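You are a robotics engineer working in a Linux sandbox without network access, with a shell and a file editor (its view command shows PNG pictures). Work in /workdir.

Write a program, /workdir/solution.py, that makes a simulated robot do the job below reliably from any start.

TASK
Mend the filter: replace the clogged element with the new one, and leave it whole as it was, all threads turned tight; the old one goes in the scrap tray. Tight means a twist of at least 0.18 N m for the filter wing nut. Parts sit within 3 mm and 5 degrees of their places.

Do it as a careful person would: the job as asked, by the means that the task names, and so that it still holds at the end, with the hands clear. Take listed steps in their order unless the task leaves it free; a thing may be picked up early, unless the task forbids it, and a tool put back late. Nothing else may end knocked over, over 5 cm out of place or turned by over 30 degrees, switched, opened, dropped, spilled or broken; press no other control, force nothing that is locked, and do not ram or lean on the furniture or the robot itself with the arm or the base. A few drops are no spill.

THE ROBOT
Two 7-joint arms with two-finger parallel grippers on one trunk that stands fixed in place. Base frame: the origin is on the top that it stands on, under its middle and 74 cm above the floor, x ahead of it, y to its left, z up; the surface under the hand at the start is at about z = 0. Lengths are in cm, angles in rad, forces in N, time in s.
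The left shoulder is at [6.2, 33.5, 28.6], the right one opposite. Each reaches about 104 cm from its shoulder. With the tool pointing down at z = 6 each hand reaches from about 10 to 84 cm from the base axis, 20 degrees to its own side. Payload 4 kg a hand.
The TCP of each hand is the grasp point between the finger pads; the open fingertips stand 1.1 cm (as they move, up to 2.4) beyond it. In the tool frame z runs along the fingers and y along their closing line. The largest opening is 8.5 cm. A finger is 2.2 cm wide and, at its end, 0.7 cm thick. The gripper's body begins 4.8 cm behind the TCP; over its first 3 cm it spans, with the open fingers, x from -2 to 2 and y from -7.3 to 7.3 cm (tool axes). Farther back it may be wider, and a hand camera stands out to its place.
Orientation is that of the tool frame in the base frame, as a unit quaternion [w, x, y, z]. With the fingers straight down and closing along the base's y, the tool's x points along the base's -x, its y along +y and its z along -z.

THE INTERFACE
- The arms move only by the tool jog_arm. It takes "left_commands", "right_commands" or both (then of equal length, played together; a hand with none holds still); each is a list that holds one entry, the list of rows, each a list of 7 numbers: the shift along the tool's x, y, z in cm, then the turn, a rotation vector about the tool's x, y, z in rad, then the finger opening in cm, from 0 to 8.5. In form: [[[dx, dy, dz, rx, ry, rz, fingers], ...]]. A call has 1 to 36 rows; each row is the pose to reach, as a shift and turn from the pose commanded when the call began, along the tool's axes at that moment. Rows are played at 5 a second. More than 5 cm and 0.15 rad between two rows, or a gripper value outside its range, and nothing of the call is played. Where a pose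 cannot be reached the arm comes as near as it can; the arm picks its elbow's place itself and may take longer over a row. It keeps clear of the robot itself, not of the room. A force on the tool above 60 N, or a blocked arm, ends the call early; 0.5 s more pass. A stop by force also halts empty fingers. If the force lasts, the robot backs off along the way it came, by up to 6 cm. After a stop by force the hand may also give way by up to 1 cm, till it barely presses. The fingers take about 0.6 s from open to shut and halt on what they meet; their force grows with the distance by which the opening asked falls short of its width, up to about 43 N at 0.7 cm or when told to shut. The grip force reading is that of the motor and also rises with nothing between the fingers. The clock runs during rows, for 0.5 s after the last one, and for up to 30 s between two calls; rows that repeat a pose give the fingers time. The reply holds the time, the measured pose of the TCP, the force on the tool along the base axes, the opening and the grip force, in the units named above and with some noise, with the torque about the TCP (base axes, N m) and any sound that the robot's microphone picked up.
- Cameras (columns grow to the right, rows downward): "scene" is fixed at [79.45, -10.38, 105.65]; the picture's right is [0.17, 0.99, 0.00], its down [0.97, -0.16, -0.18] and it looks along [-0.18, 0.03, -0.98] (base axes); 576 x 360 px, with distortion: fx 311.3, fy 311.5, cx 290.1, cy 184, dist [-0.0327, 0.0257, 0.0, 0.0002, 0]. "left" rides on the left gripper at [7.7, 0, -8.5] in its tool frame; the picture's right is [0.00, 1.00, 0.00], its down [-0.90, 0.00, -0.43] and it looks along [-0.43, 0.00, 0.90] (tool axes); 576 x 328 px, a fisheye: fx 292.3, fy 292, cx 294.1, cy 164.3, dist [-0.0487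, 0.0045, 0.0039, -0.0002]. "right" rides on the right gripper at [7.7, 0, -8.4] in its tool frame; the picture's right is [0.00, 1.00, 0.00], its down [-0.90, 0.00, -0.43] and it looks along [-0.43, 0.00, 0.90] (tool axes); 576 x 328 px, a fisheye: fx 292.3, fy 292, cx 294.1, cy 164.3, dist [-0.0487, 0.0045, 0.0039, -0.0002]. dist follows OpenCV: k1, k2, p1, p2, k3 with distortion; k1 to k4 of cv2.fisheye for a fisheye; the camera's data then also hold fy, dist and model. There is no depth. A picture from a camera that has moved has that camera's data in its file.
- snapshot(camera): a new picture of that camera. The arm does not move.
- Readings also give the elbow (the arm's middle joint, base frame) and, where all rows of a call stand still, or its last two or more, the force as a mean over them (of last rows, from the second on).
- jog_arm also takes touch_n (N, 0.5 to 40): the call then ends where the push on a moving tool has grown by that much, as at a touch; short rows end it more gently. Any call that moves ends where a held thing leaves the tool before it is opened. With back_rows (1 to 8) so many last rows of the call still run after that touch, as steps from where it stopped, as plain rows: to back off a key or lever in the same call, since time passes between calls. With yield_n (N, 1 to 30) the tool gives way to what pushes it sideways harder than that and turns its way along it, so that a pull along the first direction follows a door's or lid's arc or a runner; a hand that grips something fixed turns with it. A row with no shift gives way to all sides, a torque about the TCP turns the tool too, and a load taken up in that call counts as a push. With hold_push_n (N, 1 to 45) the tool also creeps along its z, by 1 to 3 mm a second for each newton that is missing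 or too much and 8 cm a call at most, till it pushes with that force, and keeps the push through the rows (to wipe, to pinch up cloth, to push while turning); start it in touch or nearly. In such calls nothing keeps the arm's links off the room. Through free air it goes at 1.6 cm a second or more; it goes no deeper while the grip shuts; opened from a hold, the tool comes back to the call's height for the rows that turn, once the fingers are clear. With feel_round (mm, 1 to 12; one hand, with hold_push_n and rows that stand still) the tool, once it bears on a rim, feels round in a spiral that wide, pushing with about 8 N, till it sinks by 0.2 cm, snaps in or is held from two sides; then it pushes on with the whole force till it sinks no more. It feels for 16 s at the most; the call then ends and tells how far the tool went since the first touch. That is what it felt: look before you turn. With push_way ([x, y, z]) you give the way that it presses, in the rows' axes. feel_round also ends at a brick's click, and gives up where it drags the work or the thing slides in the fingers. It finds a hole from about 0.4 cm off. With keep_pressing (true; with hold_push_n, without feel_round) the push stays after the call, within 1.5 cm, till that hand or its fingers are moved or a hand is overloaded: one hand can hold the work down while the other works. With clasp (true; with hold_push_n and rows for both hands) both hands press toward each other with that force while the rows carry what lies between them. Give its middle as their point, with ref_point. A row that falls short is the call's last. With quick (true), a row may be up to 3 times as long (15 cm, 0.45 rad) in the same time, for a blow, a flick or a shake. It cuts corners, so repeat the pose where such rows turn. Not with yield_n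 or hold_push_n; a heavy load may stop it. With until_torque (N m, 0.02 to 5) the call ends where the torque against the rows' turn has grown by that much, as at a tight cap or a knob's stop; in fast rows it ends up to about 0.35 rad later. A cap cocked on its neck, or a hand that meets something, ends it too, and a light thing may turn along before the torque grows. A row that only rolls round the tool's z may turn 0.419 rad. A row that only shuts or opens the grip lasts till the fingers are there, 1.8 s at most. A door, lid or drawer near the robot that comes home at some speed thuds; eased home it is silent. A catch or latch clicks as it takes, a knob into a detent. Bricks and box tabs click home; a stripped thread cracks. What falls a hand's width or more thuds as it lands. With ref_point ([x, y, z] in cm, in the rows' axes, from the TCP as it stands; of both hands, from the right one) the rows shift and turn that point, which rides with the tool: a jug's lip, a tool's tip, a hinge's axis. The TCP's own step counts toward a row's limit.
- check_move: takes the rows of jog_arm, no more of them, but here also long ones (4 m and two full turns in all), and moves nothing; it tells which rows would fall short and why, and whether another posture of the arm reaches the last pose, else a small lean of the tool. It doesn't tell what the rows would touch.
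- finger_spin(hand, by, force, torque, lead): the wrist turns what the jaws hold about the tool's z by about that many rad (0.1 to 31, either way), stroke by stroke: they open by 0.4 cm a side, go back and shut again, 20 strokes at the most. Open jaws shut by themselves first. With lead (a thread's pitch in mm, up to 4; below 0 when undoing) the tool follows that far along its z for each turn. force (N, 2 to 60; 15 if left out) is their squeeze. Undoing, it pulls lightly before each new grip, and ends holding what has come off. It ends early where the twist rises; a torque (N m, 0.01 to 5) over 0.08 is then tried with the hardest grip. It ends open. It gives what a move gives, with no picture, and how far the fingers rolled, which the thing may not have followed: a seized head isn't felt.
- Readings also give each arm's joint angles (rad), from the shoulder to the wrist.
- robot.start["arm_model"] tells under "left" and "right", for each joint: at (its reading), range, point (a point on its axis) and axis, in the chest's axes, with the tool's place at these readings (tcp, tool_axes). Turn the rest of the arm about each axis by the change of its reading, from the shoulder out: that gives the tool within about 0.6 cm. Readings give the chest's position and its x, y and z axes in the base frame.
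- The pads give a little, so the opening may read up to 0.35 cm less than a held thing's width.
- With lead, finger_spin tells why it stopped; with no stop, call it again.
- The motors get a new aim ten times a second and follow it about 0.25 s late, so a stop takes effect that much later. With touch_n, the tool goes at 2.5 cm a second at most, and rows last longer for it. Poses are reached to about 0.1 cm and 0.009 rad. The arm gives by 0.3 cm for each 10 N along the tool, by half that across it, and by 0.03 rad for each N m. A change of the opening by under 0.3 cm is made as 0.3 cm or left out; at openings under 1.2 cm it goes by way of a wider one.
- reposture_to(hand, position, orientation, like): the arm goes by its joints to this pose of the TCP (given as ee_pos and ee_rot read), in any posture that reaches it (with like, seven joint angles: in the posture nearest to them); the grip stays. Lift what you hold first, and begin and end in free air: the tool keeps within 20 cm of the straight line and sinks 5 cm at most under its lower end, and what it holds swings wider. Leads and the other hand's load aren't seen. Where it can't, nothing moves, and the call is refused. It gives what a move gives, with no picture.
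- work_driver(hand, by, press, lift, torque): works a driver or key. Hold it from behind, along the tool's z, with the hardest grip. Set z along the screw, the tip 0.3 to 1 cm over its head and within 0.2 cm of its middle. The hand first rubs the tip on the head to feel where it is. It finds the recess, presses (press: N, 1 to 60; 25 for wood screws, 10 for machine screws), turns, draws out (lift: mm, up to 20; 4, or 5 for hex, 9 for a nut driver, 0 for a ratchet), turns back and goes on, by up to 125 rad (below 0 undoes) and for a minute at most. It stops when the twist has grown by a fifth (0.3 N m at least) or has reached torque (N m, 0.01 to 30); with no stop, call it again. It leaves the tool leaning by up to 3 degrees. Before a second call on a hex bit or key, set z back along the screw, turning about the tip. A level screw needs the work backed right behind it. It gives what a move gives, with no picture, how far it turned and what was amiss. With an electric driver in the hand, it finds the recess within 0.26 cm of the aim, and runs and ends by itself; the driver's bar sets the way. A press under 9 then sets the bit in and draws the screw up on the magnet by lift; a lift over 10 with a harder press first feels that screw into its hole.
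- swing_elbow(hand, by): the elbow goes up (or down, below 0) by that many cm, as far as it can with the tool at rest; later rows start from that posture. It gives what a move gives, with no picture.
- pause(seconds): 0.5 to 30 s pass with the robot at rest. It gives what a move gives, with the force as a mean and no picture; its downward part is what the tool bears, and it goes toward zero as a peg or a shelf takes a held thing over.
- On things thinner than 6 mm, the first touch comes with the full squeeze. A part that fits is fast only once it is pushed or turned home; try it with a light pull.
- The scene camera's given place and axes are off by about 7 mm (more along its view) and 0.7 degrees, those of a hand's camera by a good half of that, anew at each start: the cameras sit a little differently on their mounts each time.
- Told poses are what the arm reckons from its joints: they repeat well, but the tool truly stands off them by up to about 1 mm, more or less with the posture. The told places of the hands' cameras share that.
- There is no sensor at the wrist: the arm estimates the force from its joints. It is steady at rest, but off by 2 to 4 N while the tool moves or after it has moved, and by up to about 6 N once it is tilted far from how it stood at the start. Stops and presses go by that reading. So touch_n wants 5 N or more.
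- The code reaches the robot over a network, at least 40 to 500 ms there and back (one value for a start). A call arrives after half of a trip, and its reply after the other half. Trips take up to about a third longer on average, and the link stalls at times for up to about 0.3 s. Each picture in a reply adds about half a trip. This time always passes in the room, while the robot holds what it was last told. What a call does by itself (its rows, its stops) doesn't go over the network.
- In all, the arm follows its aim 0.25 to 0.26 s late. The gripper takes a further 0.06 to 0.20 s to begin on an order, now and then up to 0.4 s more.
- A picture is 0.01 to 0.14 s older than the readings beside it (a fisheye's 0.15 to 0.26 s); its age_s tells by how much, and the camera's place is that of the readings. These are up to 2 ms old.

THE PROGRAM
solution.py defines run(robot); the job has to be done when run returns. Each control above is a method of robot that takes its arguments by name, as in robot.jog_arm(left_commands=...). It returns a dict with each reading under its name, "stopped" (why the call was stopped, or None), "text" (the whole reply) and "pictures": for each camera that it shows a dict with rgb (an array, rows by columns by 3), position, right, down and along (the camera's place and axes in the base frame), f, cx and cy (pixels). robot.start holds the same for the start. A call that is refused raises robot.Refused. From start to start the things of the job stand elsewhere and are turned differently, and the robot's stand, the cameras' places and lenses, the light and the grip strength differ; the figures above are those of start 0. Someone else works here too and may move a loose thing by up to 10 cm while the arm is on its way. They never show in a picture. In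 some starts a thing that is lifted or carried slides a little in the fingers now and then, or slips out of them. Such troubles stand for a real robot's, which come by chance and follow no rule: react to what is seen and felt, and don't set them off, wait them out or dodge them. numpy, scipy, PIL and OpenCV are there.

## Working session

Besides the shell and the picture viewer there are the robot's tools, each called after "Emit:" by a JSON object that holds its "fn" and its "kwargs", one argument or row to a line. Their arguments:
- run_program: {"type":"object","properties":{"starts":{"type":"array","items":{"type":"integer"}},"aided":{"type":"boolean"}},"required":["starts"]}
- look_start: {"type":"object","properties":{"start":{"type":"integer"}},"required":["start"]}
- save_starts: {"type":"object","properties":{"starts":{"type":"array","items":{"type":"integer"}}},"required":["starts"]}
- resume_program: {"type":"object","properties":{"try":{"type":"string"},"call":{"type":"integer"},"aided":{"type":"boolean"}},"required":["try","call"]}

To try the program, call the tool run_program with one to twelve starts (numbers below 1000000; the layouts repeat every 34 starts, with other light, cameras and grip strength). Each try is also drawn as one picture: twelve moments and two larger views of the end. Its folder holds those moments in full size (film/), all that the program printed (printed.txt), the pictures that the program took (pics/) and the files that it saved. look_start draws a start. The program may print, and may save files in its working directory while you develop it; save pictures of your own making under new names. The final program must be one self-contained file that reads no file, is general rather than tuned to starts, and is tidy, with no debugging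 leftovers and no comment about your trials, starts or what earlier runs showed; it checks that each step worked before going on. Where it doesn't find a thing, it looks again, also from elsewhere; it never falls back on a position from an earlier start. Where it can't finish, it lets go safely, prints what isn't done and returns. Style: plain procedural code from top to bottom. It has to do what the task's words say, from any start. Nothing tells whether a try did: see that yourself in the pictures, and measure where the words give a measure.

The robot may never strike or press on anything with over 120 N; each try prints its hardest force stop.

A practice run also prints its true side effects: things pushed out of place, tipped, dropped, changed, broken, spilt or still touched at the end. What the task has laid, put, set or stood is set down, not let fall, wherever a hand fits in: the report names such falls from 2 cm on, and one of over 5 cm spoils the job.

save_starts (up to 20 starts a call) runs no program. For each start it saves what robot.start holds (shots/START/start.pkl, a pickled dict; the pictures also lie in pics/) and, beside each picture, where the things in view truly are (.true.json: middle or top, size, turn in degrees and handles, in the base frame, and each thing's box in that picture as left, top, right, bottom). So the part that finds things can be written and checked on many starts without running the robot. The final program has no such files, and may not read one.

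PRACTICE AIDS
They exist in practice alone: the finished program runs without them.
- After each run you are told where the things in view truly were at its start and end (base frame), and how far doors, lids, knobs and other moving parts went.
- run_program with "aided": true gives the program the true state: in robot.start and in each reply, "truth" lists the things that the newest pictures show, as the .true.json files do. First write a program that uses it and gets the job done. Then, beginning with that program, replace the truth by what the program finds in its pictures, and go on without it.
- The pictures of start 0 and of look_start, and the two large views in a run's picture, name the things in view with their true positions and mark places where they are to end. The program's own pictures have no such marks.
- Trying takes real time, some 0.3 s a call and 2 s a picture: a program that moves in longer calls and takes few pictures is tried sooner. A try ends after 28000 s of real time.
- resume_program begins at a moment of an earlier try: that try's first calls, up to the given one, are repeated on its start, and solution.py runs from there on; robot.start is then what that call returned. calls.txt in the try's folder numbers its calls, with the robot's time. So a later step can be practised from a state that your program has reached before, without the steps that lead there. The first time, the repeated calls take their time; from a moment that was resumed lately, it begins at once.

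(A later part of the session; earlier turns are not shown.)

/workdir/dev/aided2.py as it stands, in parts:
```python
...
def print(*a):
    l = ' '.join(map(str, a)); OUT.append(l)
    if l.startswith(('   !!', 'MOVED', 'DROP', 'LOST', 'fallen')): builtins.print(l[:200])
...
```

Emit:
{"fn": "run_program", "kwargs": {
  "starts": [2,3,4,6,8,19,20,22,26,27,30,32],
  "aided": true
}}

```text
start 2: the program ran to its end; ended at 631 s after 329 calls; force stops 0; side effects: none; picture: runs/016_start2/film.png
truly, at the start (base frame, cm): new element middle [58.7, -22.4, 4.6], turned 100.0 degrees; filter canister middle [56.5, -7.0, 10.5], turned 90.0 degrees; filter wing nut middle [56.5, -7.0, 16.6], turned 90.0 degrees; scrap tray top [48.5, 16.5, 1.9], turned 90.0 degrees; oil filter leaflet middle [25.3, 5.2, 13.3], turned 95.0 degrees; scrap tray middle [48.5, 16.5, 2.9], turned 90.0 degrees; oil filter base middle [56.5, -7.0, 8.9], turned 90.0 degrees; oil filter parts board middle [53.5, -7.0, 1.1], turned 90.0 degrees
truly, at the end (base frame, cm): filter canister middle [56.5, -7.0, 10.5], turned 89.0 degrees; filter wing nut middle [56.5, -7.0, 16.6], turned 78.0 degrees; clogged element middle [48.5, 16.5, 5.0], turned 107.0 degrees; scrap tray top [48.5, 16.5, 1.9], turned 90.0 degrees
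   !! 624.7 ['left hand out of reach, approached as far as the arm can: row 4 (row 4: joint 4, 6 at its end (1 is at the shoulder); short by 0.8 cm and 0.0 rad)']

start 3: the program ran to its end; ended at 440 s after 233 calls; force stops 0; side effects: none; picture: runs/016_start3/film.png
truly, at the start (base frame, cm): new element middle [66.7, -14.9, 4.6], turned -123.0 degrees; filter canister middle [44.9, -0.4, 10.5], turned 135.0 degrees; filter wing nut middle [44.9, -0.4, 16.6], turned 135.0 degrees; scrap tray top [22.6, 10.6, 1.9], turned 135.0 degrees; oil filter leaflet middle [24.7, -23.6, 13.3], turned 133.0 degrees; scrap tray middle [22.6, 10.6, 2.9], turned 135.0 degrees; oil filter base middle [44.9, -0.4, 8.9], turned 135.0 degrees; oil filter parts board middle [42.8, -2.5, 1.1], turned 135.0 degrees
truly, at the end (base frame, cm): new element middle [44.8, -0.4, 8.6], turned -113.0 degrees; filter spring middle [44.9, -0.4, 12.6], turned 123.0 degrees; filter canister middle [39.0, 14.4, 6.5], turned 146.0 degrees; filter wing nut middle [45.6, -16.6, 2.7], turned 106.0 degrees; clogged element middle [22.6, 10.6, 5.0], turned 122.0 degrees; scrap tray top [22.6, 10.6, 1.9], turned 135.0 degrees; oil filter base middle [44.9, -0.4, 8.9], turned 135.0 degrees; scrap tray middle [22.6, 10.6, 2.9], turned 135.0 degrees; oil filter parts board middle [42.8, -2.5, 1.1], turned 135.0 degrees; oil filter leaflet middle [24.7, -23.6, 13.3], turned 133.0 degrees
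   !! 431.8 ['heard: thud', 'stopped in row 11 (left hand): the held thing left the tool; the commanded pose is now the measured one']
DROPPED canister stopped in row 11 (left hand): the held thing left the tool; the commanded pose is now the measured one
fallen canister t 438.9 tcp [38.97 14.46 25.94] gap 7.07 rel [-5.7 -0.  18.6] true [39.0, 14.4, 6.5] 146.0 tilt 0
LOST canister

start 4: the program ran to its end; ended at 264 s after 144 calls; force stops 0; side effects: none; picture: runs/016_start4/film.png
truly, at the start (base frame, cm): new element middle [74.5, 23.8, 4.6], turned 145.0 degrees; filter canister middle [57.0, 26.5, 10.5], turned 180.0 degrees; filter wing nut middle [57.0, 26.5, 16.6], turned 180.0 degrees; scrap tray top [33.5, 18.5, 1.9], turned 180.0 degrees; oil filter leaflet middle [62.0, -10.1, 13.3], turned 164.0 degrees; scrap tray middle [33.5, 18.5, 2.9], turned 180.0 degrees; oil filter base middle [57.0, 26.5, 8.9], turned 180.0 degrees
truly, at the end (base frame, cm): new element middle [74.5, 23.8, 4.6], turned 145.0 degrees; filter spring middle [70.1, 33.6, 2.4], turned -160.0 degrees; filter canister middle [67.0, 15.5, 6.5], turned 172.0 degrees; filter wing nut middle [42.0, 33.5, 2.7], turned 158.0 degrees; clogged element middle [57.0, 26.4, 8.6], turned 170.0 degrees; scrap tray top [33.5, 18.5, 1.9], turned 180.0 degrees; oil filter base middle [57.0, 26.5, 8.9], turned 180.0 degrees; oil filter parts board middle [57.0, 23.5, 1.1], turned 180.0 degrees; scrap tray middle [33.5, 18.5, 2.9], turned 180.0 degrees; oil filter leaflet middle [62.0, -10.1, 13.3], turned 164.0 degrees
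   !! 256.5 ['stopped in row 6 (left hand): the held thing left the tool; the commanded pose is now the measured one']
DROPPED old stopped in row 6 (left hand): the held thing left the tool; the commanded pose is now the measured one
fallen old t 263.7 tcp [56.97 26.38 26.04] gap 7.05 rel [-5.1 -0.1 16.7] true [57.0, 26.4, 8.6] 170.0 tilt 0
LOST old

start 6: the program ran to its end; ended at 563 s after 329 calls; force stops 0; side effects: none; picture: runs/016_start6/film.png
truly, at the start (base frame, cm): new element middle [57.6, -17.6, 4.6], turned -56.0 degrees; filter canister middle [56.5, 3.0, 10.5], turned 90.0 degrees; filter wing nut middle [56.5, 3.0, 16.6], turned 90.0 degrees; scrap tray top [48.5, 26.5, 1.9], turned 90.0 degrees; oil filter leaflet middle [25.6, 14.8, 13.3], turned 87.0 degrees; scrap tray middle [48.5, 26.5, 2.9], turned 90.0 degrees; oil filter base middle [56.5, 3.0, 8.9], turned 90.0 degrees; oil filter parts board middle [53.5, 3.0, 1.1], turned 90.0 degrees
truly, at the end (base frame, cm): filter canister middle [56.6, 2.9, 10.5], turned 88.0 degrees; filter wing nut middle [56.5, 3.0, 16.6], turned 86.0 degrees; clogged element middle [48.4, 26.4, 5.0], turned 112.0 degrees; scrap tray top [48.5, 26.5, 1.9], turned 90.0 degrees

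start 8: the program ran to its end; ended at 486 s after 305 calls; force stops 0; side effects: none; picture: runs/016_start8/film.png
truly, at the start (base frame, cm): new element middle [57.3, 10.6, 4.6], turned 49.0 degrees; filter canister middle [44.9, 6.7, 10.5], turned 135.0 degrees; filter wing nut middle [44.9, 6.7, 16.6], turned 135.0 degrees; scrap tray top [22.6, 17.7, 1.9], turned 135.0 degrees; oil filter leaflet middle [23.4, -20.2, 13.3], turned 122.0 degrees; oil filter base middle [44.9, 6.7, 8.9], turned 135.0 degrees; oil filter parts board middle [42.8, 4.6, 1.1], turned 135.0 degrees
truly, at the end (base frame, cm): filter canister middle [44.9, 6.7, 10.5], turned 134.0 degrees; filter wing nut middle [44.9, 6.7, 16.6], turned 86.0 degrees; clogged element middle [22.6, 17.7, 5.0], turned 126.0 degrees; scrap tray top [22.6, 17.7, 1.9], turned 135.0 degrees; oil filter leaflet middle [23.4, -20.2, 13.3], turned 122.0 degrees
MOVED late new [57.3 10.6] [58.4  4. ]

start 19: the program ran to its end; ended at 436 s after 250 calls; force stops 0; side effects: none; picture: runs/016_start19/film.png
truly, at the start (base frame, cm): new element middle [67.3, 0.1, 4.6], turned 108.0 degrees; filter canister middle [56.5, 13.0, 10.5], turned 90.0 degrees; filter wing nut middle [56.5, 13.0, 16.6], turned 90.0 degrees; scrap tray top [48.5, 36.5, 1.9], turned 90.0 degrees; scrap tray middle [48.5, 36.5, 2.9], turned 90.0 degrees; oil filter leaflet middle [20.1, 4.3, 13.3], turned 77.0 degrees; oil filter base middle [56.5, 13.0, 8.9], turned 90.0 degrees
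truly, at the end (base frame, cm): filter canister middle [56.6, 13.0, 10.5], turned 91.0 degrees; filter wing nut middle [59.7, -7.5, 2.7], turned 123.0 degrees; clogged element middle [48.5, 36.5, 5.0], turned 116.0 degrees; scrap tray top [48.5, 36.5, 1.9], turned 90.0 degrees; oil filter base middle [56.5, 13.0, 8.9], turned 90.0 degrees; oil filter parts board middle [53.5, 13.0, 1.1], turned 90.0 degrees; mailer leaflet middle [23.3, -76.0, 17.3], turned 90.0 degrees; oil filter leaflet middle [20.1, 4.3, 13.3], turned 77.0 degrees
MOVED late nut [56.5 -3. ] [59.7 -7.4]
   !! 426.8 ['stopped in row 8 (left hand): the held thing left the tool; the commanded pose is now the measured one']
DROPPED nut stopped in row 8 (left hand): the held thing left the tool; the commanded pose is now the measured one
fallen nut t 435.3 tcp [59.76 -7.42 26.05] gap 7.05 rel [-6.9  0.1 22.3] true [59.7, -7.5, 2.7] 123.0 tilt 0
LOST nut

start 20: the program ran to its end; ended at 367 s after 225 calls; force stops 0; side effects: none; picture: runs/016_start20/film.png
truly, at the start (base frame, cm): new element middle [57.1, 1.6, 4.6], turned -96.0 degrees; filter canister middle [48.4, -3.9, 10.5], turned 135.0 degrees; filter wing nut middle [48.4, -3.9, 16.6], turned 135.0 degrees; scrap tray top [26.2, 7.1, 1.9], turned 135.0 degrees; scrap tray middle [26.2, 7.1, 2.9], turned 135.0 degrees; oil filter leaflet middle [20.0, -20.7, 13.3], turned 137.0 degrees; oil filter base middle [48.4, -3.9, 8.9], turned 135.0 degrees; oil filter parts board middle [46.3, -6.0, 1.1], turned 135.0 degrees
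truly, at the end (base frame, cm): filter canister middle [48.4, -3.8, 10.5], turned 135.0 degrees; filter wing nut middle [42.2, 8.4, 2.4], turned 153.0 degrees; clogged element middle [26.2, 7.1, 5.0], turned 125.0 degrees; scrap tray top [26.2, 7.1, 1.9], turned 135.0 degrees; oil filter base middle [48.4, -3.9, 8.9], turned 135.0 degrees; scrap tray middle [26.2, 7.1, 2.9], turned 135.0 degrees; oil filter parts board middle [46.3, -6.0, 1.1], turned 135.0 degrees; oil filter leaflet middle [20.0, -20.7, 13.3], turned 137.0 degrees
   !! 360.0 ['heard: thud', 'stopped in row 12 (left hand): the held thing left the tool; the commanded pose is now the measured one']
DROPPED nut stopped in row 12 (left hand): the held thing left the tool; the commanded pose is now the measured one
fallen nut t 366.8 tcp [42.16  8.43 26.03] gap 7.06 rel [-7.  -0.1 22.6] true [42.2, 8.4, 2.4] 153.0 tilt 90
LOST nut

start 22: the program ran to its end; ended at 728 s after 329 calls; force stops 0; side effects: none; picture: runs/016_start22/film.png
truly, at the start (base frame, cm): new element middle [58.1, -32.8, 4.6], turned 126.0 degrees; filter canister middle [56.5, -7.0, 10.5], turned 90.0 degrees; filter wing nut middle [56.5, -7.0, 16.6], turned 90.0 degrees; scrap tray top [48.5, 16.5, 1.9], turned 90.0 degrees; oil filter leaflet middle [19.8, -0.6, 13.3], turned 94.0 degrees; scrap tray middle [48.5, 16.5, 2.9], turned 90.0 degrees; oil filter base middle [56.5, -7.0, 8.9], turned 90.0 degrees
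truly, at the end (base frame, cm): filter canister middle [56.5, -7.1, 10.5], turned 90.0 degrees; filter wing nut middle [56.5, -7.0, 16.6], turned 77.0 degrees; clogged element middle [48.6, 16.5, 5.0], turned 107.0 degrees; scrap tray top [48.5, 16.5, 1.9], turned 90.0 degrees
   !! 719.7 ['left hand out of reach, approached as far as the arm can: row 4 (row 4: joint 4, 6 at its end (1 is at the shoulder); short by 1.0 cm and 0.017 rad)']

start 26: the program ran to its end; ended at 541 s after 328 calls; force stops 0; side effects: none; picture: runs/016_start26/film.png
truly, at the start (base frame, cm): new element middle [58.9, -17.2, 4.6], turned 37.0 degrees; filter canister middle [51.5, -2.0, 10.5], turned 90.0 degrees; filter wing nut middle [51.5, -2.0, 16.6], turned 90.0 degrees; scrap tray top [43.5, 21.5, 1.9], turned 90.0 degrees; oil filter base middle [51.5, -2.0, 8.9], turned 90.0 degrees; oil filter leaflet middle [16.9, -4.2, 13.3], turned 92.0 degrees; oil filter parts board middle [48.5, -2.0, 1.1], turned 90.0 degrees; scrap tray middle [43.5, 21.5, 2.9], turned 90.0 degrees
truly, at the end (base frame, cm): filter canister middle [51.5, -2.0, 10.5], turned 89.0 degrees; filter wing nut middle [51.5, -2.0, 16.6], turned 83.0 degrees; clogged element middle [43.5, 21.5, 5.0], turned 110.0 degrees; scrap tray top [43.5, 21.5, 1.9], turned 90.0 degrees

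start 27: the program ran to its end; ended at 374 s after 226 calls; force stops 0; side effects: none; picture: runs/016_start27/film.png
truly, at the start (base frame, cm): new element middle [66.1, 22.8, 4.6], turned 161.0 degrees; filter canister middle [52.0, 21.5, 10.5], turned 180.0 degrees; filter wing nut middle [52.0, 21.5, 16.6], turned 180.0 degrees; scrap tray top [28.5, 13.5, 1.9], turned 180.0 degrees; oil filter leaflet middle [53.2, -15.7, 13.3], turned -161.0 degrees; oil filter base middle [52.0, 21.5, 8.9], turned 180.0 degrees; oil filter parts board middle [52.0, 18.5, 1.1], turned 180.0 degrees; scrap tray middle [28.5, 13.5, 2.9], turned 180.0 degrees
truly, at the end (base frame, cm): filter canister middle [52.0, 21.5, 10.5], turned -179.0 degrees; filter wing nut middle [63.9, 10.4, 2.7], turned 124.0 degrees; clogged element middle [28.5, 13.5, 5.0], turned 152.0 degrees; scrap tray top [28.5, 13.5, 1.9], turned 180.0 degrees; oil filter base middle [52.0, 21.5, 8.9], turned 180.0 degrees; oil filter parts board middle [52.0, 18.5, 1.1], turned 180.0 degrees; oil filter leaflet middle [53.2, -15.7, 13.3], turned -161.0 degrees; scrap tray middle [28.5, 13.5, 2.9], turned 180.0 degrees
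   !! 365.0 ['stopped in row 5 (left hand): the held thing left the tool; the commanded pose is now the measured one']
DROPPED nut stopped in row 5 (left hand): the held thing left the tool; the commanded pose is now the measured one
fallen nut t 373.5 tcp [63.89 10.47 26.03] gap 7.04 rel [-6.9  0.1 22.3] true [63.9, 10.4, 2.7] 124.0 tilt 0
LOST nut

start 30: the program ran to its end; ended at 585 s after 330 calls; force stops 0; side effects: none; picture: runs/016_start30/film.png
truly, at the start (base frame, cm): new element middle [59.5, -13.7, 4.6], turned 129.0 degrees; filter canister middle [52.0, -0.4, 10.5], turned 135.0 degrees; filter wing nut middle [52.0, -0.4, 16.6], turned 135.0 degrees; scrap tray top [29.7, 10.6, 1.9], turned 135.0 degrees; oil filter leaflet middle [20.9, -18.5, 13.3], turned 133.0 degrees; scrap tray middle [29.7, 10.6, 2.9], turned 135.0 degrees; oil filter base middle [52.0, -0.4, 8.9], turned 135.0 degrees; oil filter parts board middle [49.9, -2.5, 1.1], turned 135.0 degrees
truly, at the end (base frame, cm): filter canister middle [52.1, -0.4, 10.5], turned 134.0 degrees; filter wing nut middle [52.0, -0.4, 16.6], turned 75.0 degrees; clogged element middle [29.7, 10.5, 5.0], turned 128.0 degrees; scrap tray top [29.7, 10.6, 1.9], turned 135.0 degrees; oil filter leaflet middle [20.9, -18.5, 13.3], turned 133.0 degrees

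start 32: the program ran to its end; ended at 563 s after 317 calls; force stops 0; side effects: none; picture: runs/016_start32/film.png
truly, at the start (base frame, cm): new element middle [67.0, 33.1, 4.6], turned 71.0 degrees; filter canister middle [52.0, 21.5, 10.5], turned 180.0 degrees; filter wing nut middle [52.0, 21.5, 16.6], turned 180.0 degrees; scrap tray top [28.5, 13.5, 1.9], turned 180.0 degrees; scrap tray middle [28.5, 13.5, 2.9], turned 180.0 degrees; oil filter leaflet middle [53.9, -15.8, 13.3], turned 167.0 degrees; oil filter base middle [52.0, 21.5, 8.9], turned 180.0 degrees; oil filter parts board middle [52.0, 18.5, 1.1], turned 180.0 degrees
truly, at the end (base frame, cm): new element middle [52.1, 21.5, 8.7], turned -36.0 degrees; filter canister middle [52.1, 20.0, 12.6], turned -173.0 degrees; filter wing nut middle [42.1, 26.1, 2.3], turned -77.0 degrees; clogged element middle [28.5, 13.6, 5.0], turned 153.0 degrees; scrap tray top [28.5, 13.5, 1.9], turned 180.0 degrees
   !! 213.5 ['left hand out of reach, approached as far as the arm can: row 8 (row 8: joint 1 at its end (1 is at the shoulder); short by 0.7 cm and 0.0 rad)']
   !! 228.9 ['left hand out of reach, approached as far as the arm can: row 2 (row 2: joint 1 at its end (1 is at the shoulder); short by 0.7 cm and 0.0 rad)']
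   !! 351.1 ['left hand out of reach, approached as far as the arm can: row 3 (row 3: joint 1 at its end (1 is at the shoulder); short by 0.4 cm and 0.035 rad)']
   !! 358.2 ['left hand out of reach, approached as far as the arm can: row 6 (row 6: joint 1 at its end (1 is at the shoulder); short by 0.7 cm and 0.0 rad)']
```

```bash
cd /workdir; cat > dev/slides.py <<'E'
import sys,re,glob,numpy as np
for f in sorted(glob.glob(sys.argv[1]+'*/out.txt')):
    print('==',f); ref=None
    for l in open(f):
        m=re.match(r'(picked|lifted|carried|dropped|down \S+|released) (\w+) t (\S+) tcp \[(.*?)\] gap (\S+) rel \[(.*?)\] true \[(.*?)\] (\S+) tilt (\S+)',l)
        if not m: continue
        rel=np.array(m[6].split(),float); tilt=float(m[9])
        if m[1]=='picked' or (m[2]=='nut' and m[1]=='lifted' and float(m[3])<260): ref=rel
        if m[1]=='released':
            if tilt>2: print('  ',l.strip()[:150])
        elif ref is not None and (np.abs(rel-ref).max()>0.25 or tilt>2): print('  ',l.strip()[:150],'ref',ref)
E
python3 dev/slides.py runs/016_; for s in 2 6 8 22 26 30; do echo $s $(grep -E "^pull" runs/016_start$s/out.txt); echo $(grep -E "^step" runs/016_start$s/out.txt | cut -d' ' -f3) $(grep -E "twist" runs/016_start$s/out.txt);  echo $(grep -E "^step" runs/016_start$s/out.txt | cut -d' ' -f4); done
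```

```text
== runs/016_start19/out.txt
   carried canister t 394.4 tcp [56.5  13.08 28.5 ] gap 2.75 rel [ 0.  -0.   6.5] true [56.5, 13.1, 22.0] 91.0 tilt 0 ref [-0.   0.   6.2]
   down 0.45 canister t 406.4 tcp [56.53 12.99 17.05] gap 2.75 rel [-0.   0.   6.6] true [56.5, 13.0, 10.5] 91.0 tilt 0 ref [-0.   0.   6.2]
   carried nut t 426.8 tcp [59.75 -7.43 15.4 ] gap 0.0 rel [ 0.   0.1 12.7] true [59.7, -7.5, 2.7] 123.0 tilt 0 ref [-0.   0.   1.4]
   dropped nut t 429.9 tcp [59.74 -7.44 15.37] gap 0.0 rel [ 0.   0.1 12.7] true [59.7, -7.5, 2.7] 123.0 tilt 0 ref [-0.   0.   1.4]
== runs/016_start2/out.txt
== runs/016_start20/out.txt
   carried nut t 360.0 tcp [43.48 10.89 20.53] gap 0.0 rel [ 2.   2.  18.1] true [42.2, 8.4, 2.4] 153.0 tilt 90 ref [-0.  -0.   1.4]
   dropped nut t 362.8 tcp [43.48 10.89 20.52] gap 0.0 rel [ 2.1  1.9 18.1] true [42.2, 8.4, 2.4] 153.0 tilt 90 ref [-0.  -0.   1.4]
== runs/016_start22/out.txt
== runs/016_start26/out.txt
== runs/016_start27/out.txt
   carried nut t 365.0 tcp [63.99 10.41 10.52] gap 0.0 rel [-0.   0.1  7.8] true [63.9, 10.4, 2.7] 124.0 tilt 0 ref [-0.   0.   1.4]
   dropped nut t 367.9 tcp [63.97 10.44 10.56] gap 0.0 rel [0.  0.1 7.9] true [63.9, 10.4, 2.7] 124.0 tilt 0 ref [-0.   0.   1.4]
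== runs/016_start3/out.txt
   carried new t 369.5 tcp [44.89 -0.4  23.53] gap 5.11 rel [-0.1  0.1  3.5] true [44.8, -0.4, 20.0] -113.0 tilt 0 ref [ 0.  -0.   3.2]
   down 0.34 new t 382.1 tcp [44.87 -0.39 12.14] gap 5.11 rel [-0.   0.   3.5] true [44.8, -0.4, 8.6] -113.0 tilt 0 ref [ 0.  -0.   3.2]
   carried canister t 431.8 tcp [39.23 15.07 27.25] gap 0.0 rel [ 0.1  0.7 20.8] true [39.0, 14.4, 6.5] 146.0 tilt 0 ref [-0.   0.   6.1]
   dropped canister t 435.1 tcp [39.24 15.07 27.25] gap 0.0 rel [ 0.1  0.7 20.8] true [39.0, 14.4, 6.5] 146.0 tilt 0 ref [-0.   0.   6.1]
== runs/016_start30/out.txt
== runs/016_start32/out.txt
   carried canister t 361.3 tcp [52.02 21.51 28.34] gap 2.75 rel [1.1 0.  6. ] true [53.1, 21.2, 22.3] -171.0 tilt 18 ref [-0.2 -0.1  6.2]
   down 8.87 canister t 368.1 tcp [52.03 21.48 25.47] gap 2.75 rel [ 1.1 -0.   6.1] true [53.1, 21.2, 19.4] -171.0 tilt 17 ref [-0.2 -0.1  6.2]
   released canister t 371.5 tcp [51.98 21.47 30.42] gap 6.05 rel [ 1.5  0.1 17.8] true [53.4, 21.0, 12.6] -170.0 tilt 24
== runs/016_start4/out.txt
   carried old t 256.5 tcp [56.99 26.56 19.6 ] gap 0.0 rel [ 0.   0.2 11. ] true [57.0, 26.4, 8.6] 170.0 tilt 0 ref [-0.1 -0.   3.2]
   dropped old t 259.6 tcp [57.03 26.56 19.6 ] gap 0.0 rel [-0.   0.2 11. ] true [57.0, 26.4, 8.6] 170.0 tilt 0 ref [-0.1 -0.   3.2]
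== runs/016_start6/out.txt
== runs/016_start8/out.txt
2 pull 18.7 18.63 0.010000000000001563 3.6 -6.1
0.0 -0.05 -0.06 -0.14 -0.09 -0.04 0.05 -0.08 -0.03 0.07 0.15 0.3 0.36 0.39 0.57 0.56 0.74 held twist 0.56 released twist -0.01
1.67 1.67 1.67 1.67 1.67 1.67 1.67 1.67 1.67 1.67 1.67 1.67 1.67 1.71 1.77 1.8 1.8
6 pull 18.76 18.68 0.0 4.6 -6.7
0.08 -0.02 -0.05 -0.21 -0.15 -0.03 -0.02 0.08 0.2 0.27 0.1 0.14 0.17 0.28 0.45 0.51 0.97 held twist 0.76 released twist 0.21
1.68 1.68 1.68 1.68 1.68 1.68 1.68 1.68 1.68 1.68 1.68 1.68 1.68 1.72 1.75 1.82 1.85
8 pull 18.73 18.71 0.00999999999999801 3.7 -5.9
0.05 0.09 -0.02 -0.03 0.05 0.01 0.13 -0.05 0.15 0.24 0.27 0.38 0.4 0.29 0.62 0.78 held twist 0.74 released twist -0.02
1.63 1.63 1.63 1.63 1.63 1.63 1.63 1.63 1.67 1.67 1.67 1.67 1.67 1.71 1.71 1.75
22 pull 18.75 18.67 0.0 4.8 -3.7
0.09 0.01 -0.01 -0.03 0.16 -0.01 0.07 0.01 0.09 0.06 0.18 0.23 0.41 0.71 0.67 0.62 0.98 held twist 0.72 released twist 0.16
1.67 1.67 1.67 1.67 1.67 1.67 1.67 1.67 1.67 1.67 1.67 1.67 1.67 1.67 1.73 1.73 1.76
26 pull 18.74 18.66 0.010000000000001563 3.5 -7.1
0.13 0.03 0.11 -0.03 0.02 0.04 0.08 0.14 0.12 0.2 0.26 0.34 0.42 0.54 0.71 0.87 held twist 0.69 released twist -0.06
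1.69 1.69 1.69 1.69 1.69 1.69 1.69 1.69 1.69 1.69 1.69 1.69 1.69 1.73 1.73 1.76
30 pull 18.74 18.63 0.0 2.7 -7.4
0.08 0.13 0.26 0.2 0.24 0.17 0.25 0.19 0.15 0.25 0.32 0.28 0.49 0.53 0.54 0.7 0.86 1.23 held twist 0.88 released twist 0.12
1.67 1.67 1.67 1.67 1.67 1.67 1.67 1.67 1.67 1.67 1.67 1.67 1.67 1.67 1.73 1.76 1.81 1.81
```

```bash
cd /workdir; grep -nE "canister|!!|spot" runs/016_start32/out.txt | cut -c1-170; cat > dev/logs.py <<'E'
import pickle,cv2,numpy as np
def load(run):
    L=pickle.load(open(f'runs/{run}/log.pkl','rb'))
    for l in L:
        l['pic']['rgb']=cv2.imdecode(l['pic']['rgb'],1); l['run']=run
    return L
def mont(ims,cols,out,labels=None):
    h=max(i.shape[0] for i in ims);w=max(i.shape[1] for i in ims)
    W=np.zeros((h*((len(ims)+cols-1)//cols),w*cols,3),np.uint8)
    for k,i in enumerate(ims):
        i=np.ascontiguousarray(i if i.ndim==3 else np.dstack([i]*3)).astype(np.uint8)
        if labels: cv2.putText(i,str(labels[k]),(2,11),0,0.38,(0,255,255),1)
        W[h*(k//cols):h*(k//cols)+i.shape[0],w*(k%cols):w*(k%cols)+i.shape[1]]=i
    cv2.imwrite(out,W[...,::-1])
E
python3 -c "
import sys;sys.path.insert(0,'dev')
from logs import *
L=load('016_start32'); s=[l for l in L if 'canister' in l['tag'] and l['t']>330][:7]
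s+=[l for l in load('016_start20') if l['tag'].startswith(('fallen','dropped')) and l['cam']=='left']
mont([l['pic']['rgb'] for l in s],3,'dev/a.png',[l['tag'] for l in s])
"
```

```text
3:spot nut (np.float64(7.2), array([68. , 21.5]))
8:picked canister t 208.1 tcp [51.94 21.43 16.58] gap 2.88 rel [ 0.  -0.1  6.1] true [52.0, 21.5, 10.5] -180.0 tilt 0
9:spot canister (np.float64(7.186058970195015), array([64. , 10.5]))
10:lifted canister t 210.8 tcp [51.94 21.38 28.41] gap 2.88 rel [ 0.  -0.   6.1] true [52.0, 21.4, 22.3] -180.0 tilt 0
11:   !! 213.5 ['left hand out of reach, approached as far as the arm can: row 8 (row 8: joint 1 at its end (1 is at the shoulder); short by 0.7 cm and 0.0 rad)']
12:carried canister t 213.5 tcp [62.15 12.22 28.34] gap 2.88 rel [ 0.  -0.   6.1] true [62.2, 12.2, 22.2] 174.0 tilt 0
13:down -0.02 canister t 224.2 tcp [63.95 10.47 12.58] gap 2.88 rel [-0.  -0.   6.1] true [63.9, 10.5, 6.5] 174.0 tilt 0
14:released canister t 227.6 tcp [63.88 10.45 17.61] gap 6.05 rel [ 0.1 -0.1 11.1] true [64.0, 10.5, 6.5] 174.0 tilt 0
15:   !! 228.9 ['left hand out of reach, approached as far as the arm can: row 2 (row 2: joint 1 at its end (1 is at the shoulder); short by 0.7 cm and 0.0 rad)']
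17:spot spring (np.float64(6.913292381704327), array([37. , 28.5]))
37:   !! 351.1 ['left hand out of reach, approached as far as the arm can: row 3 (row 3: joint 1 at its end (1 is at the shoulder); short by 0.4 cm and 0.035 rad)']
38:picked canister t 356.0 tcp [64.13 10.48 12.73] gap 2.75 rel [-0.2 -0.1  6.2] true [64.0, 10.6, 6.5] -179.0 tilt 0
39:   !! 358.2 ['left hand out of reach, approached as far as the arm can: row 6 (row 6: joint 1 at its end (1 is at the shoulder); short by 0.7 cm and 0.0 rad)']
40:lifted canister t 358.2 tcp [64.15 10.7  20.67] gap 2.75 rel [-0.3 -0.   6.3] true [64.0, 10.8, 14.4] -178.0 tilt 0
41:carried canister t 361.3 tcp [52.02 21.51 28.34] gap 2.75 rel [1.1 0.  6. ] true [53.1, 21.2, 22.3] -171.0 tilt 18
42:down 8.87 canister t 368.1 tcp [52.03 21.48 25.47] gap 2.75 rel [ 1.1 -0.   6.1] true [53.1, 21.2, 19.4] -171.0 tilt 17
43:released canister t 371.5 tcp [51.98 21.47 30.42] gap 6.05 rel [ 1.5  0.1 17.8] true [53.4, 21.0, 12.6] -170.0 tilt 24
```

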